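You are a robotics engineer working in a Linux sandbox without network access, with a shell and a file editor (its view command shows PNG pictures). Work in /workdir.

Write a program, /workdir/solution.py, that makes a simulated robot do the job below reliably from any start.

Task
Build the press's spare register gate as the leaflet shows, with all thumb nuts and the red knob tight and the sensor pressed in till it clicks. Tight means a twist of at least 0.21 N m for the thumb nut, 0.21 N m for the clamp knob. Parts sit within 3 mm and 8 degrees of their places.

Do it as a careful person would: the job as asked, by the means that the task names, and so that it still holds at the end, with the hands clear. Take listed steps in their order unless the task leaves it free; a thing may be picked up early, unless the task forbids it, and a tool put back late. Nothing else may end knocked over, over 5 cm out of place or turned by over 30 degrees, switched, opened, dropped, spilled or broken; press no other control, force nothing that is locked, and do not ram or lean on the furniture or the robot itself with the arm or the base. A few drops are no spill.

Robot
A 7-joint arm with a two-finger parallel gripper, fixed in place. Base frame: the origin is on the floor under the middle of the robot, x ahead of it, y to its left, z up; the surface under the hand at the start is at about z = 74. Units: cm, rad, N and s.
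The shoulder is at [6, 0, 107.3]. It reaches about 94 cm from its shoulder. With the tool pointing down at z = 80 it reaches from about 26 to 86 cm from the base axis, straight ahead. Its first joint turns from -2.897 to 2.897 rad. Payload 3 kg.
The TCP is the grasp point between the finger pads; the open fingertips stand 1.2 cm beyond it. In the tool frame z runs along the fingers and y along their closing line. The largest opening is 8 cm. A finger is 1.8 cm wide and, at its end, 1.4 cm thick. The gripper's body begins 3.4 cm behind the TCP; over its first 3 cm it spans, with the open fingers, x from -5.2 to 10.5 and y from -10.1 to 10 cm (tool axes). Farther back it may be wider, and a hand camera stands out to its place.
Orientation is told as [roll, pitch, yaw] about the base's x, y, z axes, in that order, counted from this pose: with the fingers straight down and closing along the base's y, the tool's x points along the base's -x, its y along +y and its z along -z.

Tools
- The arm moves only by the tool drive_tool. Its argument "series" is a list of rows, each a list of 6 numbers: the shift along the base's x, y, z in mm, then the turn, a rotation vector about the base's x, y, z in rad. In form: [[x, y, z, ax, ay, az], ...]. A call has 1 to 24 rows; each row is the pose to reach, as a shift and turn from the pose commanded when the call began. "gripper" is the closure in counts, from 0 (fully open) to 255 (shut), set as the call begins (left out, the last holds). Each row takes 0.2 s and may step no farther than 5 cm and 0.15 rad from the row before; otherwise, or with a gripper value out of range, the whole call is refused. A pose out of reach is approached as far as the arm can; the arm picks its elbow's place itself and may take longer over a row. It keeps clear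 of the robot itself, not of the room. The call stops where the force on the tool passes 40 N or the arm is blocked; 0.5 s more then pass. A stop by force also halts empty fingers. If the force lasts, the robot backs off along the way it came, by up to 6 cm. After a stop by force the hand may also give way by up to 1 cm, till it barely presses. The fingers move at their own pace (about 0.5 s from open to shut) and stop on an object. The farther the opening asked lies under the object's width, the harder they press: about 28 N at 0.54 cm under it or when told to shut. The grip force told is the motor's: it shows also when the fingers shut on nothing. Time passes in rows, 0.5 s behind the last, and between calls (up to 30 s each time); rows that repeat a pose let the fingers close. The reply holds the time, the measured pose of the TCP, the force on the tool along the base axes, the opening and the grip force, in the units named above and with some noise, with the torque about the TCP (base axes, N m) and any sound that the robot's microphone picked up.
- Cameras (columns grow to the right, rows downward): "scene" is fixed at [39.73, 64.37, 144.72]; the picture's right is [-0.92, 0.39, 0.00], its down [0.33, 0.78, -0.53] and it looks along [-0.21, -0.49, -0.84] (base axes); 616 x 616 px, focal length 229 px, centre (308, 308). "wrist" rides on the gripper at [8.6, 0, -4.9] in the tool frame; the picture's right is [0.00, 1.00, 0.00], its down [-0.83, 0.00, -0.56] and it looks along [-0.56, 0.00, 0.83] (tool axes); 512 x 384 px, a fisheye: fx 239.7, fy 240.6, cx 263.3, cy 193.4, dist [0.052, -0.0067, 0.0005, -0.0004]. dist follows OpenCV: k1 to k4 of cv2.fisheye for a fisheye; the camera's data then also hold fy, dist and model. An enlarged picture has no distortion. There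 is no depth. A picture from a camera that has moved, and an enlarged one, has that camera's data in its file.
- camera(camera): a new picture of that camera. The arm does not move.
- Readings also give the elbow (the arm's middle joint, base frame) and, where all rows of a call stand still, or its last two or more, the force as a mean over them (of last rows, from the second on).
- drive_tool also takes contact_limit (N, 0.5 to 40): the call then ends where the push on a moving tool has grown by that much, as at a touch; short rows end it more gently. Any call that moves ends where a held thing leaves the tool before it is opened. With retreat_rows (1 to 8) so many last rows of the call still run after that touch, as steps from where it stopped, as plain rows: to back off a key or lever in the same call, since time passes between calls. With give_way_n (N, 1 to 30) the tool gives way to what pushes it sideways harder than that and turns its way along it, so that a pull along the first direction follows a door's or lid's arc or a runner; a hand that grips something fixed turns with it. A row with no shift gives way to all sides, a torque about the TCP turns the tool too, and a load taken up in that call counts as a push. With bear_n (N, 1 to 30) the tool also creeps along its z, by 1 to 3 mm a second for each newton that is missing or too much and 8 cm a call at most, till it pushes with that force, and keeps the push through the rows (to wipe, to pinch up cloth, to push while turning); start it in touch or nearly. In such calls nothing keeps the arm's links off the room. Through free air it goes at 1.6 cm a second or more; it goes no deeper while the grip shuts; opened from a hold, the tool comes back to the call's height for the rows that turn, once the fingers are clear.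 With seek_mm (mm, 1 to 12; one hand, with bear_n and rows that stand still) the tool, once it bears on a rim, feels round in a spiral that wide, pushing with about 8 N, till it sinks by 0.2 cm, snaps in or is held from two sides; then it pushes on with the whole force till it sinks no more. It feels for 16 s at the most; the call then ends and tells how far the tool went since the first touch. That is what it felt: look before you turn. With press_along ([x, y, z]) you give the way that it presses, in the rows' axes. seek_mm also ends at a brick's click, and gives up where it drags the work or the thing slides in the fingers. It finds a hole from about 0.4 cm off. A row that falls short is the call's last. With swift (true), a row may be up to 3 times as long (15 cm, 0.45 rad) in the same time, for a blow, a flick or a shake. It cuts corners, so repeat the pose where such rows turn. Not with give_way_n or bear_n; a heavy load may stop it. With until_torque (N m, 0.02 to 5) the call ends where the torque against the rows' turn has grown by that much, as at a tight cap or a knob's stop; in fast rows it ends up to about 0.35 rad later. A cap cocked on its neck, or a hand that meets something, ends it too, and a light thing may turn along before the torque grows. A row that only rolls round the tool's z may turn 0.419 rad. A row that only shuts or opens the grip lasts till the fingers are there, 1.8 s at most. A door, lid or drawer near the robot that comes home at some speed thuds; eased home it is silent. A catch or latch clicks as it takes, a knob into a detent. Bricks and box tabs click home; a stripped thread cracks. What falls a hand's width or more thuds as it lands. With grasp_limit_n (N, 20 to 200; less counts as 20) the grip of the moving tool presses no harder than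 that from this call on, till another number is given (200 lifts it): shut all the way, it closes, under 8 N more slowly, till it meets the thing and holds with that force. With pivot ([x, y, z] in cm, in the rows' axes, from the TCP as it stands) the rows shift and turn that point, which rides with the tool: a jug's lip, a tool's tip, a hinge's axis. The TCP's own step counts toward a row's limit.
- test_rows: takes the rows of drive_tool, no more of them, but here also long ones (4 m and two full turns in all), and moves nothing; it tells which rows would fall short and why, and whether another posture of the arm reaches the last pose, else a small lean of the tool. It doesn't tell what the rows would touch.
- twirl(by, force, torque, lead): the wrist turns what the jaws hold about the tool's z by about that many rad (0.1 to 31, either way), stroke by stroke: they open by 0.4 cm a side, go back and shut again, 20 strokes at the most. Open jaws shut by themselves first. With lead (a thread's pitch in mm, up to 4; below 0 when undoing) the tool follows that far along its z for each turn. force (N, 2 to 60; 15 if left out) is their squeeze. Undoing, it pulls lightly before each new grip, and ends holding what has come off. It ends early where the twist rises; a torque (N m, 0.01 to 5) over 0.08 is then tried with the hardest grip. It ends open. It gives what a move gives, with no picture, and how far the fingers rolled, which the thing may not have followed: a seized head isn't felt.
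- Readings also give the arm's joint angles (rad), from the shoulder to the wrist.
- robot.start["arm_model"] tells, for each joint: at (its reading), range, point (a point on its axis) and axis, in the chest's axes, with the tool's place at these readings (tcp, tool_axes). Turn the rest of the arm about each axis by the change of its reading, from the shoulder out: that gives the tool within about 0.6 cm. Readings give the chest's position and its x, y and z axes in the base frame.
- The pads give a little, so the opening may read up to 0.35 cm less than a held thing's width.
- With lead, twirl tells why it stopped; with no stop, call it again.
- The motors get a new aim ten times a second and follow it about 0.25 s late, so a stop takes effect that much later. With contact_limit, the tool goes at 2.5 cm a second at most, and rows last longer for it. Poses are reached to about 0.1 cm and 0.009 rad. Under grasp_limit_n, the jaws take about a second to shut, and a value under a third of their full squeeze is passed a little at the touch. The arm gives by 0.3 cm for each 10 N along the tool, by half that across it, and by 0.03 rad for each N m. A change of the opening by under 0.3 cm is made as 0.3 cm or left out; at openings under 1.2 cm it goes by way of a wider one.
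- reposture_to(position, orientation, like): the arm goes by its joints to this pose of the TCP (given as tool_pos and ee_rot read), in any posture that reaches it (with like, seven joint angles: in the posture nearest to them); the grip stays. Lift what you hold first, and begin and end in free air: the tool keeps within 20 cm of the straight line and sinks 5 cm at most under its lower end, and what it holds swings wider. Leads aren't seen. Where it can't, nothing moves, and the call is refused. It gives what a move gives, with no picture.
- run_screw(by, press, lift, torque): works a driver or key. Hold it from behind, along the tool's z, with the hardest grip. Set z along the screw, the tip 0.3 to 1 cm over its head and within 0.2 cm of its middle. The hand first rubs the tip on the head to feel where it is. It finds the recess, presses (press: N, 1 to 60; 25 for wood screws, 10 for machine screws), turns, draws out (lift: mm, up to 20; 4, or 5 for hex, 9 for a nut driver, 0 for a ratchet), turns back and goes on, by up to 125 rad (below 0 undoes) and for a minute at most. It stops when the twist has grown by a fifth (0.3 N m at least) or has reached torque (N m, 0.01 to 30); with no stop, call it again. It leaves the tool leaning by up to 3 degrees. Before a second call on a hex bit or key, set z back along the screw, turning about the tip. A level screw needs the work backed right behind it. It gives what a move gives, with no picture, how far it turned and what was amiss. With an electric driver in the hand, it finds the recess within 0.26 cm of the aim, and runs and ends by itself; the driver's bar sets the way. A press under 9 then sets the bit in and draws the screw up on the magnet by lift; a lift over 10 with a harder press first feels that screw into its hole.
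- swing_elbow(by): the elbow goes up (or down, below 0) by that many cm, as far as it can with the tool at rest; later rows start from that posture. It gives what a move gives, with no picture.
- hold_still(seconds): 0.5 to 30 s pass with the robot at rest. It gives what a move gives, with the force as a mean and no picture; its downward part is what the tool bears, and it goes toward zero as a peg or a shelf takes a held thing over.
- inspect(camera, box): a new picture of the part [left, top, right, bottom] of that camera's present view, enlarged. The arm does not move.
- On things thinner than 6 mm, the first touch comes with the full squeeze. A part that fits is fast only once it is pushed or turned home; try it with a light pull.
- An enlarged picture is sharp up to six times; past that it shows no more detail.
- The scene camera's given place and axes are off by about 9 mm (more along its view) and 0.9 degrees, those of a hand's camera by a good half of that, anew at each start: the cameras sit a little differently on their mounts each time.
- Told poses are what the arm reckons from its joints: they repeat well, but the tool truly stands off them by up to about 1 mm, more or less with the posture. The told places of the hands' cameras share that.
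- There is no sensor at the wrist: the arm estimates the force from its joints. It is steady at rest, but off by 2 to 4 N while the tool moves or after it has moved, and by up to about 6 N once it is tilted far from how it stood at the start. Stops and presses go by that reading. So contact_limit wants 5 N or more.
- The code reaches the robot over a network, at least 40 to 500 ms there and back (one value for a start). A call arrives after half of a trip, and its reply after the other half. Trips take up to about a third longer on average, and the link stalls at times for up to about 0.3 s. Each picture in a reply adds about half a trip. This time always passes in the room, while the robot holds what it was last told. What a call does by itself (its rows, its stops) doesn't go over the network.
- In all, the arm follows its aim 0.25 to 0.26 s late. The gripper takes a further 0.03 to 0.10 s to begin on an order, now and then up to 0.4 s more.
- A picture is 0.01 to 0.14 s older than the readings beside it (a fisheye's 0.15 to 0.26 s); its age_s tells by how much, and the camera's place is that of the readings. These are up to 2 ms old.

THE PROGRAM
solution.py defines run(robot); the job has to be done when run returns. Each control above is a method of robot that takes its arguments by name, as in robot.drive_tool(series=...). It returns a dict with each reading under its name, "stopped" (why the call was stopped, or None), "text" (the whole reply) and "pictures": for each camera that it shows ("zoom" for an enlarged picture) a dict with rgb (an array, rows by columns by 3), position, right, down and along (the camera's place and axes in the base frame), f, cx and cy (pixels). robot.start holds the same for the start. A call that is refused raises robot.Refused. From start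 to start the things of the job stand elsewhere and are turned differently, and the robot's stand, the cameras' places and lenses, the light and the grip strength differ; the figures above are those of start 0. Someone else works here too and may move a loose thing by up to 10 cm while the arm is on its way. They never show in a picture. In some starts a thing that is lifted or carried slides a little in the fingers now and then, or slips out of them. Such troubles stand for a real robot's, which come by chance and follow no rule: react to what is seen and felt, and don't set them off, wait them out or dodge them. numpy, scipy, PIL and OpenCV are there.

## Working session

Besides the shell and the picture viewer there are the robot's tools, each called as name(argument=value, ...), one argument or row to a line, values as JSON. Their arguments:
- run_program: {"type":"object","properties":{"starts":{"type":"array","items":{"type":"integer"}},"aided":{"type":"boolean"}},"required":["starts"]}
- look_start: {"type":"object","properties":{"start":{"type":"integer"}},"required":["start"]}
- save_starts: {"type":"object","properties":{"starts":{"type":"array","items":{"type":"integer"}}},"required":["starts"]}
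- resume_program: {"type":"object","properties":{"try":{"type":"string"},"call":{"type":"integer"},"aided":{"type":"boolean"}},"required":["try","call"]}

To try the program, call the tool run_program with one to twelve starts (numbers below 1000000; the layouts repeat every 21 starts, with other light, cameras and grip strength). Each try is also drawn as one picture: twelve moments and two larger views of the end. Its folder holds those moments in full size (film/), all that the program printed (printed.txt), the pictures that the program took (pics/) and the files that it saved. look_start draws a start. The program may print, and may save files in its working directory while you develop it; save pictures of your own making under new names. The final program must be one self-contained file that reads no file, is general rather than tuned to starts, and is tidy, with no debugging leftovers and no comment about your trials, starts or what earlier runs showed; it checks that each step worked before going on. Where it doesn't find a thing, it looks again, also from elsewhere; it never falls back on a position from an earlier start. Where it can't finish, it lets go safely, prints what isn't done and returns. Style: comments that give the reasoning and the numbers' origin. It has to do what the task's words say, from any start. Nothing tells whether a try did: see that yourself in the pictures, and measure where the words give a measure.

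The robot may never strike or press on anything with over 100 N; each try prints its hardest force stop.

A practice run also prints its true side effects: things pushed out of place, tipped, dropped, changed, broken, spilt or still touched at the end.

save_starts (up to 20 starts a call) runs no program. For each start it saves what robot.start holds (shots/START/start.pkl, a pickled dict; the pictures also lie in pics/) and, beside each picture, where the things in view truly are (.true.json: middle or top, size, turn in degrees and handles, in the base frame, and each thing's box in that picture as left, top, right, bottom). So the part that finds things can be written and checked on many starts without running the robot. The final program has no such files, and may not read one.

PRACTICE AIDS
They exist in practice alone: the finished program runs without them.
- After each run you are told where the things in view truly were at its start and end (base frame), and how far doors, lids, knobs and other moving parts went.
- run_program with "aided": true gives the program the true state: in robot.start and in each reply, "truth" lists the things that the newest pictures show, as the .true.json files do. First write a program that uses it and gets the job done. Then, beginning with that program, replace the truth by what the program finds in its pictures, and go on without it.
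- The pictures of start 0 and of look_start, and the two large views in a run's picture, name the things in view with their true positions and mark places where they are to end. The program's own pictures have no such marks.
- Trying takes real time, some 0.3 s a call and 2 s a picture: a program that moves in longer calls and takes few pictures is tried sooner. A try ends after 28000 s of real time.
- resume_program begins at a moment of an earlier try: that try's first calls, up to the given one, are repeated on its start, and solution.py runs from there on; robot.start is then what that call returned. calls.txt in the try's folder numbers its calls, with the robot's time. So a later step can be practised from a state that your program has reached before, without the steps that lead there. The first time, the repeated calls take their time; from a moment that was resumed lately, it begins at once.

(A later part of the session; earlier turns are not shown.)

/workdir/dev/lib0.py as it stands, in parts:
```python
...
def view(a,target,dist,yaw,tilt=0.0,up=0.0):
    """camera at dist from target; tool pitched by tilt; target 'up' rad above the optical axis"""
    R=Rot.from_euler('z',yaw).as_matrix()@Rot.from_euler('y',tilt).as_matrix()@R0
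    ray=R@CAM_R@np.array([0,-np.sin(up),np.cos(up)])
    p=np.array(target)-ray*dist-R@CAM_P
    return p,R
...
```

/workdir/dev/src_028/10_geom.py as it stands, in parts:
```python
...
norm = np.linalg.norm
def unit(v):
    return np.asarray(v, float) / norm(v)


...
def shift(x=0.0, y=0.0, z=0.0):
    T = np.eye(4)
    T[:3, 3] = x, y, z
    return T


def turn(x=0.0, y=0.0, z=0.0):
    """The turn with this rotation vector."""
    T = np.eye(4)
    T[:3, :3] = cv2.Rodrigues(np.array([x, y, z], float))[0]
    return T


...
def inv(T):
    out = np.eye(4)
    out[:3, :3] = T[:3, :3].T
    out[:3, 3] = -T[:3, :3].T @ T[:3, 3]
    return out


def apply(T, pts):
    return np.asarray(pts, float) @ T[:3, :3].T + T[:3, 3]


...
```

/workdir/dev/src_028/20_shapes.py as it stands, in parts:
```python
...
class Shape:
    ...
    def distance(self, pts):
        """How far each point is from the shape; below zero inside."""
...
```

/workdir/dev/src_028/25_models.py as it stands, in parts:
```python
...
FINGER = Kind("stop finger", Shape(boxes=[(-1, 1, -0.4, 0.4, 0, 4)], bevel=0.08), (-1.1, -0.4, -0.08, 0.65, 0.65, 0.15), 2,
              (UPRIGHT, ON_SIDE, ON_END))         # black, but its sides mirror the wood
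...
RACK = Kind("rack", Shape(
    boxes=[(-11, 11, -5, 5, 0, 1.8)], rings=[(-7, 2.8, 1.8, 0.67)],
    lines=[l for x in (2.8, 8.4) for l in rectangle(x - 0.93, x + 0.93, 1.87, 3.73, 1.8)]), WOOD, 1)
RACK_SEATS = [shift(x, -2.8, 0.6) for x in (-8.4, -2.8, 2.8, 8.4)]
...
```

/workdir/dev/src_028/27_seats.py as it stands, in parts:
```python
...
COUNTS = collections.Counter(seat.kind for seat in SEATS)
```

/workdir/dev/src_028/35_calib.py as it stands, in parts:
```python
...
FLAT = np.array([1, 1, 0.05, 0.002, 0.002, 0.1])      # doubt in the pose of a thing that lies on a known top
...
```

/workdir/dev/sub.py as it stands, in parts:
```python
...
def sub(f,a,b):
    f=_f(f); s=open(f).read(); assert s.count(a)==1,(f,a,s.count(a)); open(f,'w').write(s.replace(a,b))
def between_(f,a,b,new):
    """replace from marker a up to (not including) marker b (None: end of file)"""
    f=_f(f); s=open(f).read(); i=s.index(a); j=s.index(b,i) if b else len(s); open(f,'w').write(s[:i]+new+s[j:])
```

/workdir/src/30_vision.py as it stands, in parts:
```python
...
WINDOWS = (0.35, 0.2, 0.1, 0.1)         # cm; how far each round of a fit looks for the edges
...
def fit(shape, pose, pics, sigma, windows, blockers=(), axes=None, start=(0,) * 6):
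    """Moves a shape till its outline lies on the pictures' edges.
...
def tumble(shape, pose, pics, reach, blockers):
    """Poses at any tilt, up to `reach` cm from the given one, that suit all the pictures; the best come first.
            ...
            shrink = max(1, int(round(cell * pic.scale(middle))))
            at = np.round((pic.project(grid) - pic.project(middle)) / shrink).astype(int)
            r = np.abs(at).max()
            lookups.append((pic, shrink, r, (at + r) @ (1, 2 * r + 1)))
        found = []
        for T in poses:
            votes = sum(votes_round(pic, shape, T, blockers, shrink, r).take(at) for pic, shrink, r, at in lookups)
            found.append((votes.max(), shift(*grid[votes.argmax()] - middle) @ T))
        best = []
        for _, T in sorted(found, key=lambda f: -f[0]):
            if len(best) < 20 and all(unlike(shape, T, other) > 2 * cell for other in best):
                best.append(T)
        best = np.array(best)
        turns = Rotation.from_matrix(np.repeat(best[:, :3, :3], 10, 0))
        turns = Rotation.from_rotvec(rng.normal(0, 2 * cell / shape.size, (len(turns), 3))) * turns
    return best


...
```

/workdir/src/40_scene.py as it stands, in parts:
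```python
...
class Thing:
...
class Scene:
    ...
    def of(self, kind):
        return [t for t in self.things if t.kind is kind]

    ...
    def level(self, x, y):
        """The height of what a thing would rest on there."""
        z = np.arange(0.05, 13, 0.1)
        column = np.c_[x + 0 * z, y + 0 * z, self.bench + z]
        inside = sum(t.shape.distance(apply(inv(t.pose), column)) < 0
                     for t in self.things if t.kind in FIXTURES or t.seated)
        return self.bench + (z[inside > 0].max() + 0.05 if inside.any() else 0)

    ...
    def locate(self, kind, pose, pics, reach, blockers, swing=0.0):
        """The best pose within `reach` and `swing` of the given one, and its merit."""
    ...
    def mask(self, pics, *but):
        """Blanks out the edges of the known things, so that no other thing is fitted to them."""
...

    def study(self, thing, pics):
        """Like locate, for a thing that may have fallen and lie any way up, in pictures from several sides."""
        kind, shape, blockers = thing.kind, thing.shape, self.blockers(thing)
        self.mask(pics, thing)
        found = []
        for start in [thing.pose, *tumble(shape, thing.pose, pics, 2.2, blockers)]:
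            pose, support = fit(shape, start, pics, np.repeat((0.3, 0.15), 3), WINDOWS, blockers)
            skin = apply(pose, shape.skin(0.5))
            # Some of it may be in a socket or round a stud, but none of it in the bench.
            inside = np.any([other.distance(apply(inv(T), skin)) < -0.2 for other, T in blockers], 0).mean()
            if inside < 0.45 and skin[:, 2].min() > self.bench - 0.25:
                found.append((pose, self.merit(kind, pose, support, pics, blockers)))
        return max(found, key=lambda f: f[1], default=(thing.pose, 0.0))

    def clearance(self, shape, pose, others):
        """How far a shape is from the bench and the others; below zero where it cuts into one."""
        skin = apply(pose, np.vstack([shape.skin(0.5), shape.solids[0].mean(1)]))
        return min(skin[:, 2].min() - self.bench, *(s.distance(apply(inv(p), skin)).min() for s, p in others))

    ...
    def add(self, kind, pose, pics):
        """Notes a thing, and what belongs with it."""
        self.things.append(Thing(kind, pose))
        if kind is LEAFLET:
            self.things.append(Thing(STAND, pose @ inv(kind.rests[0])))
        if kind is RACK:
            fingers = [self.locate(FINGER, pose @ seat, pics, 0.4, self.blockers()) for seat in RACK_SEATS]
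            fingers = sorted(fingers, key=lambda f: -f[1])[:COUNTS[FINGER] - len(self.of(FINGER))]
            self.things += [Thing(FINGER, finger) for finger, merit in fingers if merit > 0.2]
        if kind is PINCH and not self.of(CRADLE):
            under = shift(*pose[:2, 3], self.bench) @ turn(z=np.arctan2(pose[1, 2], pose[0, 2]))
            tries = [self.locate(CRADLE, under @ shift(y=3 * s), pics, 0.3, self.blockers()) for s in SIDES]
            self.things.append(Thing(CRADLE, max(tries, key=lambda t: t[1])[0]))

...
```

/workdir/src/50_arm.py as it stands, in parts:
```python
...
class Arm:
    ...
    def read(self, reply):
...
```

```bash
cd /workdir && cat src/70_job.py src/90_dev.py; cat dev/edrop.py dev/ex.sh dev/build.sh dev/sub.py
```

```text
# ---------------------------------------------------------------- the job
LEAD = 0.125 / (2 * np.pi)      # cm per rad, measured on the studs
TWIST = 0.35                    # N m: the 0.21 asked for, and the error of the arm's reading
# How far over its seat a part is let go: nuts where they meet the thread, the sensor on its catch.
WAITING = {NUT: 0.85, KNOB: 0.85, SENSOR: 0.3}
ATTEMPTS = 8                    # for each step


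class Job(Handler):
    def __init__(self, robot):
        super().__init__(robot)
        self.built = {}                 # seat's name: the thing in it
        self.done = set()               # the seats whose parts are also made fast, where they need to be

    def carrier(self, seat):
        return self.scene.base if seat.on is None else self.built[seat.on]

    def goal(self, seat):
        return self.carrier(seat).pose @ seat.pose

    def note_seated(self, seat, thing):
        thing.seated, self.built[seat.name] = True, thing

    def forget(self, seat):
        self.scene.things.remove(self.built.pop(seat.name))
        self.done.discard(seat.name)

    def sits(self, seat, thing, pics, home=False):
        """Measures the thing in these pictures, and tells whether they show it in that seat, or right `home`."""
        if not pics:
            return False
        goal, blockers = self.goal(seat), self.scene.blockers(thing)
        pose, support = refit(thing.shape, thing.pose, pics, np.array([0.1, 0.1, 0.07, 0.02, 0.02, 0.02]),
                              (0.25, 0.25, 1.3, 0, 0, 0), blockers)
        x, y, z = apply(pose, thing.shape.middle) - apply(goal, thing.shape.middle)
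        colour = self.scene.colour_match(thing.kind, pose, pics, blockers)
        note("sits", seat.name, support, colour, np.array([x, y, z]), between(goal, pose)[3:], truly(Thing(thing.kind, pose)))  # DEV
        show("sits", pics, [Thing(thing.kind, pose)])  # DEV
        high = 0.25 + (0 if home else WAITING.get(seat.kind, 0))
        # The task allows 3 mm and 8 degrees.
        if support < 0.5 or colour < 0.2 or np.hypot(x, y) > 0.3 or not -0.3 < z < high or norm(between(goal, pose)[3:5]) > 0.14:
            return False
        thing.pose = pose
        return True

    def confirm(self, seat, thing, pics, home=False):
        """Like sits, but in doubt it looks again from other sides."""
        return self.sits(seat, thing, pics, home) or self.sits(seat, thing, self.examine(thing), home)

    def insert(self, seat):
        """Brings the part in the hand over its seat, lowers it in and lets go."""
        arm, scene, thing, carrier = self.arm, self.scene, self.held, self.carrier(seat)
        self.spot = self.goal(seat)[:3, 3]
        for _ in range(4):
            planner, grip = Planner(arm, scene, thing), self.grip
            if seat.kind in SCREWED:
                price, spin, stroke = planner.arc(self.goal(seat), self.width, inv(grip))
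            else:
                price, spin = planner.place(self.goal(seat), self.width, inv(grip), arm.tool)
            if price == np.inf:
                raise Trouble(f"the {thing.kind.name} lies badly in the hand")
            self.travel(shift(z=seat.entry + 1.0) @ self.goal(seat) @ spin @ inv(grip))
            pics = [self.check_grip()]
            if displacement(thing.shape, grip, self.grip) > 0.3:
                continue
            # The seat is measured from where the part was, so that the camera's errors cancel.
            pics.append(arm.picture())
            seen, support = fit(carrier.shape, carrier.pose, pics, np.array([0.1, 0.1, 0.05, 0.002, 0.002, 0.004]),
                                (0.25, 0.15, 0.08, 0.08), scene.blockers(carrier))
            goal = seen @ seat.pose @ spin
            note("carrier", support, goal[:3, 3] - (self.goal(seat) @ spin)[:3, 3], between(carrier.pose, seen)[3:])  # DEV
            show("hover", pics, [thing, Thing(carrier.kind, seen)])  # DEV
            arm.glide(shift(z=seat.entry + 0.25) @ goal @ inv(self.grip), 0.3, rest=2)
            if self.lower(shift(z=WAITING.get(seat.kind, 0)) @ goal, 0.2):
                break
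        else:
            raise Trouble(f"the {thing.kind.name} does not go in")
        if seat.kind in SCREWED:            # a first stroke under a light push starts it on the thread
            arm.drive(arm.rolls(stroke), bear_n=6)
        self.let_go(0 if seat.kind in SCREWED else 3)
        thing.pose = shift(z=WAITING.get(seat.kind, 0)) @ goal @ inv(spin)
        if not self.confirm(seat, thing, [arm.picture(thing.middle, min(thing.shape.size / 2 + 2, 9))]):
            scene.things.remove(thing)
            raise Trouble(f"the {thing.kind.name} is not in its seat")
        self.note_seated(seat, thing)

    def tighten(self, seat):
        """Runs the nut down stroke by stroke, in the arc that the towers leave free, until it is tight.

        The pads slip round a nut at 0.35 to 0.55 N m, by the grip's strength: more than is asked for,
        and less than harms the thread.  The twist is felt only roughly; so when it has risen three times,
        a last round of strokes turns through all the thread that a picture may still show, and 2 rad more.
        """
        arm, thing, goal = self.arm, self.built[seat.name], self.goal(seat)
        (_, _, z), _, width, _ = HOLDS[thing.kind][0]
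        grasp = shift(z=z + 0.55) @ DOWN
        price, spin, stroke = Planner(arm, self.scene, thing).arc(goal, width, grasp)
        if price == np.inf:
            raise Trouble(f"there is no room to turn the {seat.name}")
        start, height = goal @ spin @ grasp, max(thing.pose[2, 3] - goal[2, 3], 0)
        if norm((arm.tool - shift(z=height) @ start)[:3, 3]) > 0.6:
            arm.set_opening(width + 2 * PLAY)
            self.travel(shift(z=height) @ start)
        rises, turned, ahead, last = 0, 0, 10, False
        while turned < 100:                 # well over twice the thread's length
            back = polar(arm.aim)[3] - polar(start)[3]
            arm.follow(arm.rolls(back) + [shift(z=height) @ start], gripper=counts(width + 2 * PLAY))
            if ahead <= 0 or rises == 3:
                thing.pose = shift(z=height) @ goal
                if not self.sits(seat, thing, [arm.picture(thing.middle, 3)]):
                    self.forget(seat)
                    raise Trouble(f"the {seat.name} is not on its stud")
                height = max(thing.pose[2, 3] - goal[2, 3], 0)
                if last:
                    break
                last, rises = rises == 3 and height < 0.25, rises % 3
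                ahead = height / LEAD + 2 if last else 10
            before = arm.tool
            if turned > 10 and height > 0.7:            # it has not taken the thread yet
                arm.set_opening(0)
                arm.drive(arm.rolls(stroke), bear_n=6)
            else:
                arm.drive(arm.rolls(stroke), gripper=255, until_torque=2 * TWIST if last else TWIST)
            rolled, risen = abs(between(before, arm.tool)[5]), "torque" in (arm.stopped or "")
            if arm.stopped or rises or last: note("  stroke", rolled, (arm.stopped or "")[-75:-40], arm.force, arm.torque[2], arm.opening, height)  # DEV
            rises += risen and not last and height < 0.3 and arm.opening > width - 0.45
            height, turned = max(height - LEAD * rolled, 0), turned + max(rolled, 0.5)
            ahead -= max(rolled, 1.5 * risen)
            start = shift(*0.3 * (arm.tool - start)[:2, 3]) @ start        # the stud pulls the hand to its axis
        arm.set_opening(width + 2 * PLAY)
        note("  tight", int(last), height, turned, stroke)  # DEV
        arm.rise(3)
        if not last or height > 0.25:
            raise Trouble(f"the {seat.name} does not come tight")

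    def press(self, seat):
        """Pushes the sensor home with the shut fingertips, a little harder each time until it clicks."""
        arm, thing, goal = self.arm, self.built[seat.name], self.goal(seat)
        grasp = shift(z=thing.shape.high[2] + 1.2) @ DOWN
        price, spin = Planner(arm, self.scene, thing).place(goal, 0, grasp, arm.tool)
        if price == np.inf:
            raise Trouble("the hand cannot get over the sensor")
        tool = goal @ spin @ grasp
        arm.set_opening(0)
        self.travel(shift(z=0.8) @ tool)
        for push in (14, 23, 31):           # no push fit takes over 30 N
            touched = not arm.glide(shift(z=-1.3) @ tool, 0.08, contact_limit=push)
            note("pressed", push, between(tool, arm.tool), arm.force, arm.sounds)  # DEV
            arm.glide(shift(z=0.8) @ tool, 1.0, rest=1)
            if not touched or any("snap" in sound or "click" in sound for sound in arm.sounds):
                break
        arm.glide(shift(z=3) @ tool, 1.0, rest=2)
        thing.pose = goal
        if not (touched and self.confirm(seat, thing, [arm.picture(thing.middle, 4)], True)):
            self.forget(seat)
            raise Trouble("the sensor did not go home")

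    def choose(self, seat):
        """The next move toward that seat, or None if the fingers cannot get at a part for it."""
        arm, scene, goal = self.arm, self.scene, self.goal(seat)
        planners = [Planner(arm, scene, thing) for thing in scene.loose([seat.kind])]
        plan = min(filter(None, (p.carry(p.thing.pose, goal) for p in planners)), key=lambda p: p.price, default=None)
        if plan is None or plan.price > DETOUR:
            plan = next(filter(None, (p.detour(goal) for p in planners)), plan)
        # First of all, parts are moved that lie on the base, or that this step would shut in.
        later = copy.copy(scene)
        later.things = scene.things + [Thing(seat.kind, goal)]
        for thing in scene.loose():
            if not (plan and plan.thing is thing) and norm((thing.middle - goal[:3, 3])[:2]) < 12 + seat.kind.shape.size / 2:
                planner, effort = Planner(arm, scene, thing), Planner(arm, later, thing).effort(thing.pose)
                if scene.on_base(thing) or (effort > DETOUR and effort > planner.effort(thing.pose) + 1):
                    if away := planner.cheapest(thing.pose, planner.stages()):
                        return away
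        return plan

    def install(self, seat):
        for _ in range(8):
            if seat.name in self.built:
                break
            if not self.scene.loose([seat.kind]):
                raise Trouble(f"no {seat.kind.name} is in sight")
            plan = self.choose(seat)
            if plan is None:
                self.dislodge(self.scene.loose([seat.kind])[0])
                continue
            note("plan", plan.thing.kind.name, plan.price, plan.thing.middle, "pitch", np.degrees(np.arccos(-(plan.thing.pose @ plan.grasp)[2, 2])), plan.stage is not None and plan.stage[:3, 3])  # DEV
            if not self.take(plan):
                continue
            if plan.stage is None:
                self.insert(seat)
            elif not self.set_down(plan.stage):
                self.put_away()
        if seat.name not in self.built:
            raise Trouble(f"no {seat.kind.name} came to lie so that it could be put in")
        if seat.kind in SCREWED:
            self.tighten(seat)
        if seat.kind is SENSOR:
            self.press(seat)
        self.done.add(seat.name)

    def free_hand(self):
        """Leaves the hand empty and out of touch."""
        self.track()
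        if self.held is not None and not self.holding():
            self.spot = self.held.middle
            self.scene.things.remove(self.held)
            self.held = None
        self.arm.rise(4, contact_limit=15)
        if self.held is not None:
            thing = self.held
            self.put_away()
            self.spot = thing.middle

    def recover(self, seat):
        """After a mishap: frees the hand and finds out where things are now, looking ever more widely."""
        scene = self.scene
        self.free_hand()
        self.arm.set_opening(8)
        if self.spot is not None:
            if seat.name not in self.built and scene.missing(seat.kind) and norm((self.spot - self.goal(seat)[:3, 3])[:2]) < 3:
                thing = Thing(seat.kind, self.goal(seat))
                if self.confirm(seat, thing, []):       # it fell into its seat
                    scene.things.append(thing)
                    self.note_seated(seat, thing)
            self.look_round(self.spot)
        self.search()

    def persist(self, seat):
        for attempt in range(ATTEMPTS):
            try:
                if attempt:
                    self.recover(seat)
                return self.install(seat)
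            except Trouble as trouble:
                print(f"{seat.name}: {trouble}")
        raise Trouble(f"the {seat.name} failed {ATTEMPTS} times")

    def review(self):
        """Looks the gate over; tells whether the parts that nothing shuts in are all still in their seats."""
        middle = apply(self.scene.base.pose, (0, 0, 6))
        self.arm.set_opening(8)
        pics = [self.look_at(middle, 30, 16, side, 0.25) for side in (-1.2, 0.8, 2.8)]
        for seat in SEATS:
            if seat.kind in (FINGER, NUT, SENSOR, PAD, KNOB):
                if not self.confirm(seat, self.built[seat.name], [pic for pic in pics if pic], True):
                    print(f"{seat.name}: it is no longer in its seat")
                    self.spot = self.goal(seat)[:3, 3]
                    self.forget(seat)
        return len(self.done) == len(SEATS)

    def build(self):
        self.survey(self.find_base())
        self.search()
        for _ in range(2):
            for seat in SEATS:
                if seat.name not in self.done:
                    checkpoint(self, seat.name)  # DEV
                    self.persist(seat)
            checkpoint(self, "review")  # DEV
            if self.review():
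                break

    def withdraw(self):
        """Puts down whatever the hand still holds, and leaves it well over the gate."""
        arm = self.arm
        try:
            self.free_hand()
        except Trouble as trouble:
            print(trouble)
            if self.held is not None:       # the nearest support is the safest
                self.touch_down(shift(z=self.scene.bench - arm.aim[2, 3]) @ arm.aim)
        arm.rise(max(BENCH + 30 - arm.tool[2, 3], 1), 2.5)


def run(robot):
    job = Job(robot)
    job = resumed(job)  # DEV
    try:
        job.build()
    except Trouble as trouble:
        print(f"Stopped: {trouble}.")
    job.withdraw()
    left = [seat.name for seat in SEATS if seat.name not in job.done]
    print(f"Not done: {', '.join(left)}." if left else "The gate is built.")


# ---- development only
import copyreg, io, os, pickle, time, glob
from PIL import Image
np.set_printoptions(suppress=True, linewidth=220, precision=3)
KINDS = {k.name: k for k in list(globals().values()) if isinstance(k, Kind)}
STATE = dict(calls=0, time=0.0, shown=0, t0=time.time())


_print = print


def note(*a):
    with open("log.txt", "a") as f:
        _print(f"[{STATE['calls']} {STATE['time']:.0f}s]", *[round(float(x), 3) if isinstance(x, (float, np.floating)) else x for x in a], file=f)


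def print(*a, **k):
    _print(*a, **k); note("PRINT", *a)


def truly(thing):
    ts = [t for t in STATE.get("truth") or [] if t["name"] == thing.kind.name]
    if not ts: return ""
    t = min(ts, key=lambda t: norm(t["centre"] - thing.middle))
    return f"T{np.round(t['centre'] - thing.middle, 2)} {t.get('tilt')}"


def show(name, pics, things):
    ims = []
    for p in pics:
        im = p.rgb.copy()
        for t in things:
            P, _ = t.shape.outline(apply(inv(t.pose), p.eye), 4 / p.scale(t.middle))
            W = apply(t.pose, P)
            u = p.project(W[apply(inv(p.pose), W)[:, 2] > 1])
            u = np.round(u[p.inside(u)]).astype(int)
            im[u[:, 1], u[:, 0]] = (255, 0, 255)
        ims.append(im)
    Image.fromarray(np.hstack(ims)).save(f"v{STATE['calls']:03d}_{name}.jpg", quality=92)


class Counting:
    def __init__(self, robot):
        self.inner, self.start, self.Refused = robot, robot.start, robot.Refused

    def __getattr__(self, name):
        def call(**k):
            r = getattr(self.inner, name)(**k)
            STATE["calls"] += 1
            if r.get("truth"): STATE["truth"] = r["truth"]["things"] if isinstance(r["truth"], dict) else r["truth"]
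            for l in r.get("text", "").splitlines():
                if l.startswith("heard"): print(STATE["calls"], l)
            if r.get("stopped") and "as was asked" not in r["stopped"] and "amount asked" not in r["stopped"] and "it sank" not in r["stopped"]: note("STOP", r["stopped"])
            STATE["time"] = r.get("time", STATE["time"])
            return r
        return call


class Saver(pickle.Pickler):
    def persistent_id(self, o):
        if isinstance(o, Kind): return ("kind", o.name)
        if isinstance(o, Shape): return ("shape", next(k.name for k in KINDS.values() if k.shape is o))
        if isinstance(o, Counting): return ("robot", "")
        if isinstance(o, type) and o.__name__ in ("Thing", "Scene", "Arm", "Job", "Plan", "Seat"): return ("class", o.__name__)


def checkpoint(job, name):
    note("=====", name, f"real {time.time() - STATE['t0']:.0f}s")
    with open(f"state{STATE['calls']:03d}.pkl", "wb") as f:
        Saver(f).dump((STATE["calls"], job))


_Job = Job


def load_job(path, robot):
    class Loader(pickle.Unpickler):
        def persistent_load(self, pid):
            return {"kind": lambda n: KINDS[n], "shape": lambda n: KINDS[n].shape, "robot": lambda n: robot,
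                    "class": lambda n: globals()[n]}[pid[0]](pid[1])
    STATE["calls"], job = Loader(open(path, "rb")).load()
    job.arm.__dict__.setdefault("joints", [0]*7); job.__dict__.setdefault("done", set(job.built)); job.__dict__.setdefault("spot", None); job.arm.__dict__.setdefault("sounds", []); job.scene.__dict__.setdefault("misses", []); [t.__dict__.setdefault("studied", False) for t in job.scene.things]
    return job


def resumed(job):
    return job


_run = run


def run(robot):
    global resumed, Job
    robot = Counting(robot)
    if "arm_model" not in robot.start or robot.start.get("time", 0) > 0:
        job = load_job(open("/workdir/dev/resume.txt").read().strip(), robot)
        Job = lambda r: job
        job.find_base = lambda: None
        real_survey = job.survey
        def first(pics=()):
            del job.survey, job.find_base
        job.survey = first
    try:
        _run(robot)
    except SystemExit:
        note("exit")
    except Exception:
        import traceback; print(traceback.format_exc()[-900:])
    print(f"real {time.time() - STATE['t0']:.0f}s")
    Job = _Job

# ---- forced drops
ATTEMPTS = 5
class Job(Job):
    def tighten(self, seat): pass
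    def review(self): return True
    def insert(self, seat):
        if seat.name not in self.dropped:
            self.dropped.add(seat.name)
            if self.rng.uniform() < 0.45:
                self.drop_next = True
        return super().insert(seat)
    drop_next = False
    def travel(self, goal):
        if self.drop_next and self.held is not None:
            self.drop_next = False
            arm = self.arm; rows = self.way(goal)
            d = np.cumsum([0] + [norm(b[:3, 3] - a[:3, 3]) for a, b in zip(rows, rows[1:])])
            k = int(np.searchsorted(d, d[-1] * min(self.rng.uniform(), self.rng.uniform() * 1.3))) + 1
            arm.follow(rows[:k]); self.track()
            back = inv(self.scene.base.pose); at = apply(back, self.held.middle)
            arm.set_opening(self.width + 0.6); arm.set_opening(0)
            arm.robot.camera(camera="scene")
            ts = [t for t in STATE.get("truth") or [] if t["name"] == self.held.kind.name
                  and not any(o is not self.held and o.kind is self.held.kind and norm(o.middle - t["centre"]) < 1.2 for o in self.scene.things)]
            note("DROP", self.held.kind.name, "from", at.round(1), "to", [(apply(back, t["centre"]).round(1), t.get("tilt")) for t in ts])
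            raise Trouble("dropped")
        return super().travel(goal)
    def build(self):
        self.dropped = set(); self.rng = np.random.default_rng(int(abs(self.arm.home[0, 3] * 1000 + np.sum(self.arm.robot.start["pictures"]["wrist"]["rgb"]))))
        if "arm_model" in self.arm.robot.start and self.scene is None:
            self.survey(self.find_base()); self.search()
        for seat in SEATS:
            if seat.name in self.done or (seat.on and seat.on not in self.built): continue
            checkpoint(self, seat.name)
            try: self.persist(seat)
            except Trouble as t:
                print("FAIL", seat.name)
                if seat.kind in (BAR, DRIVE, PINCH, BRIDGE): return
                self.free_hand()
                left = self.scene.loose([seat.kind])
                if self.scene.missing(seat.kind): COUNTS[seat.kind] -= 1
                elif left and self.spot is not None: min(left, key=lambda t: norm(t.middle - self.spot)).seated = True
_Job = Job
_print0 = print
def print(*a, **k):
    (_print0 if str(a[0]).startswith(("FAIL", "Traceback", "real")) or "Error" in str(a[0]) else lambda *a: note("PRINT", *a))(*a)
#!/bin/bash
cd /workdir; cat src/[0-9]*.py dev/$1.py > solution.py; python -m py_compile solution.py && rm -rf __pycache__
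#!/bin/bash
cd /workdir
if [ "$1" = final ]; then cat src/[0-8]*.py | grep -v '# DEV$' > solution.py; else cat src/[0-9]*.py > solution.py; fi
python -m py_compile solution.py && rm -rf __pycache__; wc -l solution.py
import glob
def _f(f): return glob.glob(('/workdir/src/'+f if '/' not in f else f)+'*')[0]
def sub(f,a,b):
    f=_f(f); s=open(f).read(); assert s.count(a)==1,(f,a,s.count(a)); open(f,'w').write(s.replace(a,b))
def between_(f,a,b,new):
    """replace from marker a up to (not including) marker b (None: end of file)"""
    f=_f(f); s=open(f).read(); i=s.index(a); j=s.index(b,i) if b else len(s); open(f,'w').write(s[:i]+new+s[j:])
```

```bash
cd /workdir && cp -r src dev/src_030 && cat > /tmp/ed1.py <<'EOF'
exec(open('dev/sub.py').read())
# --- study with levelling
between_('40', '    def study(self, thing, pics):', '    def clearance(', '''    def settled(self, kind, pose):
        """The pose made level on the nearest face, and set on what is under it if it is within 3 mm of that."""
        faces = np.vstack([np.eye(3), -np.eye(3)])
        if not kind.spins:
            faces[0] = unit(pose[2, :3] * (1, 1, 0) + 1e-9)
        up = pose[:3, :3] @ faces[(faces @ pose[2, :3]).argmax()]
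        middle = shift(*apply(pose, kind.shape.middle))
        pose = middle @ turn(*unit(np.cross(up, (0, 0, 1)) + 1e-9) * np.arccos(min(up[2], 1))) @ inv(middle) @ pose
        gap = apply(pose, kind.shape.skin(0.5))[:, 2].min() - self.level(*middle[:2, 3])
        return shift(z=-gap * (abs(gap) < 0.3)) @ pose

    def study(self, thing, pics):
        """Like locate, for a thing that may have fallen and lie any way up, in pictures from several sides."""
        kind, shape, blockers = thing.kind, thing.shape, self.blockers(thing)

        def judge(start, sigma):
            pose, support = fit(shape, start, pics, sigma, WINDOWS, blockers)
            skin = apply(pose, shape.skin(0.5))
            # Some of it may be in a socket or round a stud, but none of it in the bench.
            inside = np.any([other.distance(apply(inv(T), skin)) < -0.2 for other, T in blockers], 0).mean()
            possible = inside < 0.45 and skin[:, 2].min() > self.bench - 0.25
            return pose, possible * self.merit(kind, pose, support, pics, blockers)

        self.mask(pics, thing)
        starts = [thing.pose, *tumble(shape, thing.pose, pics, 2.2, blockers)]
        free = max((judge(start, np.repeat((0.3, 0.15), 3)) for start in starts), key=lambda f: f[1])
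        flat = judge(self.settled(kind, free[0]), FLAT)
        return flat if flat[1] > free[1] - 0.05 else free          # lying flat is by far the likelier

''')
# --- find: rack seats
sub('40', '''        best = []
        for merit, pose in sorted(found, key=lambda f: -f[0]):
            ghost =''', '''        if kind is FINGER:              # in the rack they show poorly, being dark and mirroring the wood
            found += [(merit + 0.35, pose) for rack in self.of(RACK) for seat in RACK_SEATS
                      if all(norm(t.middle - apply(rack.pose @ seat, kind.shape.middle)) > 1 for t in self.of(kind))
                      for pose, merit in [self.locate(kind, rack.pose @ seat, view.pics, 0.4, self.blockers())]]
        best = []
        for merit, pose in sorted(found, key=lambda f: -f[0]):
            ghost =''')
sub('40', '''        if kind is RACK:
            fingers = [self.locate(FINGER, pose @ seat, pics, 0.4, self.blockers()) for seat in RACK_SEATS]
            fingers = sorted(fingers, key=lambda f: -f[1])[:COUNTS[FINGER] - len(self.of(FINGER))]
            self.things += [Thing(FINGER, finger) for finger, merit in fingers if merit > 0.2]
''', '')
EOF
sed -n 1,60p dev/st.py; cat dev/t33.py; ls dev runs | head -150 | tr '\n' ' '
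```

```text
exec(open('/workdir/dev/dv.py').read())
_s=open('/workdir/src/90_dev.py').read()
exec(_s[:_s.index('def resumed')])

print=_print
def note(*a): pass
def show(*a): pass
def plot(S,c,r=22):
    R=Relief(S,np.array(c),2*r/400,(0,)); h=R.widened[0]-S.bench
    return np.ascontiguousarray(cv2.applyColorMap(np.clip(np.sqrt(np.maximum(h,0)/14)*255,0,255).astype(np.uint8),cv2.COLORMAP_TURBO)[::-1,::-1,::-1])
def zooms(run):
    calls=[int(l.split()[0]) for l in open(f'runs/{run}/calls.txt') if l.split()[-1]=='inspect']
    return dict(zip(calls,sorted(glob.glob(f'runs/{run}/pics/*_zoom.png'),key=lambda f:int(f.split('/')[-1][:-9]))))
SEAT={s.name:s for s in SEATS}
class Run:
    """Zoom pictures of a run with the camera placed as the program does."""
    def __init__(self,run):
        self.run=run; self.Z=zooms(run); self.states={int(f[-7:-4].lstrip('e')) if len(f.split('state')[1])==7 else int(f.split('state')[1][:-4]):f for f in glob.glob(f'runs/{run}/state*.pkl')}
        k=next(k for k in sorted(self.states) if k in self.Z); j=load_job(self.states[k],None)
        self.bias=(j.arm.tool@CAMERA)[:3,3]-load(self.Z[k])['position']; self.mount=j.arm.mount
    def job(self,call): return load_job(self.states[max(k for k in self.states if k<=call)],None)
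    def pic(self,call,opening=8.0):
        d=load(self.Z[call]); T=shift(*self.bias)@told_of(d); p=Picture(d,T,self.mount); p.tool=T@inv(CAMERA); p.hand=[(hand_shape(opening),p.tool)]; return p
# re-run study on recorded verify cases:  t33.py run:call ...
exec(open('/workdir/dev/st.py').read())
import re
RUNS={}
def case(run,call):
    R=RUNS.setdefault(run,None) or Run(run); RUNS[run]=R
    l=next(l for l in open(f'runs/{run}/log.txt') if l.startswith(f'[{call} ') and ' verify ' in l)
    kind=KINDS[re.search(r'verify ([a-z ]+) \[',l).group(1)]; v=[np.array(x.split(),float) for x in re.findall(r'\[([-\d. ]+)\]',l.split('verify')[1])]
    j=R.job(call); S=j.scene
    zs=sorted(c for c in R.Z if call-7<=c<=call)[-3:]; pics=[R.pic(c) for c in zs]
    # drop the parts that are not where the checkpoint has them: the one at work
    at=apply(S.base.pose,v[0])
    for t in S.loose([kind]):
        if S.hidden(t,pics[0].tool)<2 and (norm(t.middle-at)<1.0 or (min(norm(t.middle-at),99)<8 and S.locate(kind,t.pose,pics,0.3,S.blockers(t))[1]<0.3)): S.things.remove(t)
    th=Thing(kind,shift(*at)@shift(*-kind.shape.middle)); S.things.append(th)
    return S,th,pics,v,l
if __name__=='__main__':
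  ims=[]
  for a in sys.argv[1:]:
    run,call=a.split(':'); run='030_start'+run if '_' not in run else run
    S,th,pics,v,l=case(run,int(call)); t0=time.time()
    th.pose,m=S.study(th,pics); old=re.search(r'\] ([\d.]+) (T|$)',l).group(1)
    print(a,th.kind.name,apply(inv(S.base.pose),th.middle).round(1),th.pose[2,:3].round(2),'%.2f'%m,'was',old,v[1].round(1),'%.0fs'%(time.time()-t0),flush=True)
    ims+=[crop([p],th.shape,th.pose,a if p is pics[0] else '',150) for p in pics]
  sheet(ims,9)
dev: base0.json base1.json bases.py build.sh cal008.pkl dv.py e1.py e2.py e20.py e21.py e22.py e3.py e30.py e31.py e4.py e5.py e6.py edrop.py ex.sh lg.sh lib0.py m.py mont.py resume.txt src_024 src_028 src_030 st.py sub.py t1.py t10.py t11.py t12.py t13.py t14.py t15.py t16.py t17.py t18.py t19.py t2.py t20.py t21.py t22.py t23.py t24.py t25.py t26.py t27.py t28.py t29.py t3.py t30.py t31.py t32.py t33.py t4.py t5.py t6.py t7.py t8.py t9.py truths.py views008.pkl  runs: 002_start1 003_start16 004_start16 005_start16 006_start16 007_start16 008_start0 008_start1 008_start2 008_start3 008_start4 008_start5 008_start6 008_start7 008_start8 008_start9 009_start16 010_start9 011_start8 012_start8 013_start8 014_start8 015_start8 016_start8 017_start8 018_start1 018_start8 019_start8 020_start8 021_start8 022_start0 022_start2 023_start2 024_start0 024_start10 024_start11 024_start2 025_start1 025_start3 025_start4 025_start5 025_start6 025_start7 026_start3 027_start3 028_start3 029_start10 029_start12 029_start13 029_start14 029_start15 029_start17 029_start2 029_start9 030_start0 030_start14 030_start16 030_start18 030_start19 030_start8 
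```

```bash
cd /workdir && grep -h -E "(gone|found|maybe|verify) stop finger" runs/030_*/log.txt runs/029_*/log.txt | cut -c1-150 | head -50; cat dev/dv.py | head -40; grep -l "Scene(" dev/t*.py
```

```text
[152 279s] found stop finger [ 10.328 -26.013   1.789] [0. 0. 1.] 0.877
[208 365s] found stop finger [ 10.745 -33.489   1.777] [0. 0. 1.] 0.923
[201 488s] gone stop finger 0.186
[201 488s] maybe stop finger 0.411
[209 509s] verify stop finger [ -1.923 -10.619   2.604] [ -2.424 -11.584   2.741] [-0.962  0.274 -0.001] 0.312 T[15.98  0.49 -0.04] 11
[209 509s] maybe stop finger 0.409
[218 536s] verify stop finger [-2.777 -4.609  1.602] [-2.892 -3.828  1.601] [-1.  0.  0.] 0.114 T[21.76 -4.71  1.1 ] 11
[218 536s] maybe stop finger 0.32
[226 562s] verify stop finger [  2.587 -11.521   1.005] [  2.471 -11.962   1.008] [ 0.  1. -0.] 0.355 T[12.23 -2.68  1.7 ] 11
[266 686s] maybe stop finger 0.544
[273 705s] verify stop finger [ 5.653 14.948  1.595] [ 6.205 14.544  1.023] [0.984 0.145 0.108] 0.42 T[ 28.18 -24.18   1.67] 11
[273 705s] maybe stop finger 0.372
[281 732s] verify stop finger [-10.77  -14.184   1.001] [-10.916 -14.353   0.999] [ 0.  1. -0.] 0.279 T[20.08  8.42  1.7 ] 11
[281 732s] maybe stop finger 0.347
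[289 760s] verify stop finger [  9.349 -22.431   3.718] [  9.253 -22.524   3.7  ] [-0. -0.  1.] 0.237 T[-0.02  0.08 -0.98] 11
[296 787s] maybe stop finger 0.575
[305 807s] verify stop finger [-8.382 14.687  1.578] [-9.246 14.981  1.609] [-1. -0.  0.] 0.196 T[ 39.49 -13.64   1.08] 11
[305 807s] maybe stop finger 0.479
[314 834s] verify stop finger [ 6.104 14.789  1.589] [ 6.066 14.529  1.301] [-0.99   0.136  0.035] 0.501 T[ 28.27 -24.07   1.4 ] 11
[443 1172s] maybe stop finger 0.498
[451 1193s] verify stop finger [ 2.48  10.087  2.595] [ 2.433 11.758  1.465] [0.018 0.801 0.598] 0.543 T[15.61 -9.54  2.63] 0
[494 1347s] verify stop finger [ 6.644 14.517  1.227] [ 6.938 14.512  1.264] [-0.99   0.137  0.035] 0.511 T[ 11.43 -11.67   2.83] 0
[510 1442s] verify stop finger [ 7.01  14.533  1.248] [ 6.679 14.538  1.209] [-0.99   0.137  0.034] 0.587 T[ 11.64 -11.51   2.89] 0
[524 1501s] verify stop finger [ 7.692 14.134  1.21 ] [ 6.955 13.73   1.068] [-0.99   0.137  0.034] 0.271 T[ 10.87 -11.12   3.03] 0
[533 1531s] maybe stop finger 0.314
[542 1554s] verify stop finger [-0.929 16.056  2.789] [ 1.334 14.886  0.955] [-0.942  0.335 -0.011] 0.451 T[15.69 -8.    3.14] 0
[582 1750s] verify stop finger [ 2.417 11.431  1.464] [ 2.496 11.985  1.445] [0.018 0.801 0.598] 0.315 T[12.82 -6.75  2.65] 0
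[591 1781s] maybe stop finger 0.397
[600 1805s] verify stop finger [ 2.527 -9.516  1.004] [  2.526 -10.07    0.997] [-0.  1.  0.] 0.253 T[0.12 6.03 3.11] 0
[600 1805s] maybe stop finger 0.385
[608 1832s] verify stop finger [ 5.953 14.968  1.591] [ 6.254 14.543  0.99 ] [0.987 0.136 0.085] 0.447 T[ 11.94 -11.21   3.11] 0
[608 1832s] maybe stop finger 0.326
[616 1859s] verify stop finger [-1.215 11.911  1.595] [-2.831 10.797  2.704] [ 0.999 -0.032 -0.002] 0.383 T[15.78 -2.17  1.39] 0
[630 1888s] maybe stop finger 0.383
[637 1905s] verify stop finger [-10.765 -14.179   1.001] [-10.77  -14.095   0.983] [-0.  1.  0.] 0.434 T[ 6.76 18.24  3.12] 0
[637 1905s] maybe stop finger 0.368
[645 1934s] verify stop finger [  9.219 -22.764   3.818] [  9.006 -21.685   3.822] [-0. -0.  1.] 0.143 T[ 0.75 -0.34 -1.11] 11
[645 1934s] maybe stop finger 0.358
[653 1962s] verify stop finger [ 7.489 14.858  2.596] [ 7.83  13.645  2.623] [-0. -0.  1.] 0.054 T[ 10.19 -11.68   1.47] 0
[660 1989s] maybe stop finger 0.482
[669 2010s] verify stop finger [-8.442 14.695  1.584] [-9.341 15.011  1.579] [-1. -0.  0.] 0.176 T[23.38 -0.6   2.51] 0
[669 2010s] maybe stop finger 0.399
[677 2037s] verify stop finger [ 5.731 14.819  1.589] [ 6.336 14.59   0.772] [0.991 0.134 0.015] 0.419 T[ 11.92 -11.3    3.32] 0
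[677 2037s] maybe stop finger 0.359
[685 2068s] verify stop finger [-1.918 16.25   2.794] [-1.731 15.626  2.786] [ 0. -0.  1.] 0.106 T[18.39 -6.38  1.3 ] 0
[692 2098s] maybe stop finger 0.387
[700 2119s] verify stop finger [-1.994  1.346  0.99 ] [-2.773  3.461  2.726] [0.999 0.038 0.009] 0.439 T[10.59  3.02  1.37] 0
[700 2119s] maybe stop finger 0.335
[708 2148s] verify stop finger [-2.733  9.9    2.591] [-2.003 10.317  2.6  ] [0. 0. 1.] 0.166 T[14.85 -2.4   1.49] 0
[708 2148s] maybe stop finger 0.309
import json, glob, sys, time, pickle, os
from PIL import Image
for f in sorted(glob.glob('/workdir/src/[0-8]*.py')): exec(compile(open(f).read(),f,'exec'))
np.set_printoptions(suppress=True,linewidth=200,precision=3)
def load(f):
    d=json.load(open(f[:-4]+'.json')); d['rgb']=np.array(Image.open(f).convert('RGB')); return d
def told_of(d):
    T=shift(*d["position"]); T[:3,:3]=Rotation.from_matrix(np.c_[d["right"],d["down"],d["along"]]).as_matrix(); return T
def Pic(d,m): return Picture(d,told_of(d),m)
def note(*a): pass
def overlay(p,items,sc=1,step=0.1,col=(255,0,255)):
    im=cv2.resize(p.rgb,None,fx=sc,fy=sc,interpolation=cv2.INTER_CUBIC)
    for sh,T in items:
        P,_=sh.outline(apply(inv(T),p.eye),max(step,2.5/sc/p.scale(apply(T,sh.middle))))
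        for u in (p.project(apply(T,P))+.5)*sc-.5:
            if 0<=u[0]<im.shape[1]-1 and 0<=u[1]<im.shape[0]-1: im[int(round(u[1])),int(round(u[0]))]=col
    return im
def sheet(ims,cols,f='/workdir/view/a.png'):
    H=max(i.shape[0] for i in ims);W=max(i.shape[1] for i in ims)
    ims=[np.pad(i,((0,H-i.shape[0]),(0,W-i.shape[1]),(0,0))) for i in ims]
    while len(ims)%cols: ims.append(ims[0]*0)
    Image.fromarray(np.vstack([np.hstack(ims[r:r+cols]) for r in range(0,len(ims),cols)])).save(f)
def crop(pics,shape,pose,txt='',size=220,extra=()):
    c=apply(pose,shape.middle)
    p=max(pics,key=lambda p:(p.inside(p.project(c),15) and apply(inv(p.pose),c)[2]>0)*p.scale(c))
    sc=max(1,min(4,size/(p.scale(c)*(shape.size+3))))
    im=overlay(p,[(shape,pose)]+list(extra),sc); u=(p.project(c)*sc).astype(int)
    im=np.pad(im,((size,size),(size,size),(0,0))); u=np.clip(u,0,im.shape[0]-2*size)
    im=im[u[1]+size//2:u[1]+size//2+size,u[0]+size//2:u[0]+size//2+size].copy()
    cv2.putText(im,txt,(2,12),0,.42,(255,255,0)); return im
dev/t15.py
dev/t16.py
dev/t18.py
```

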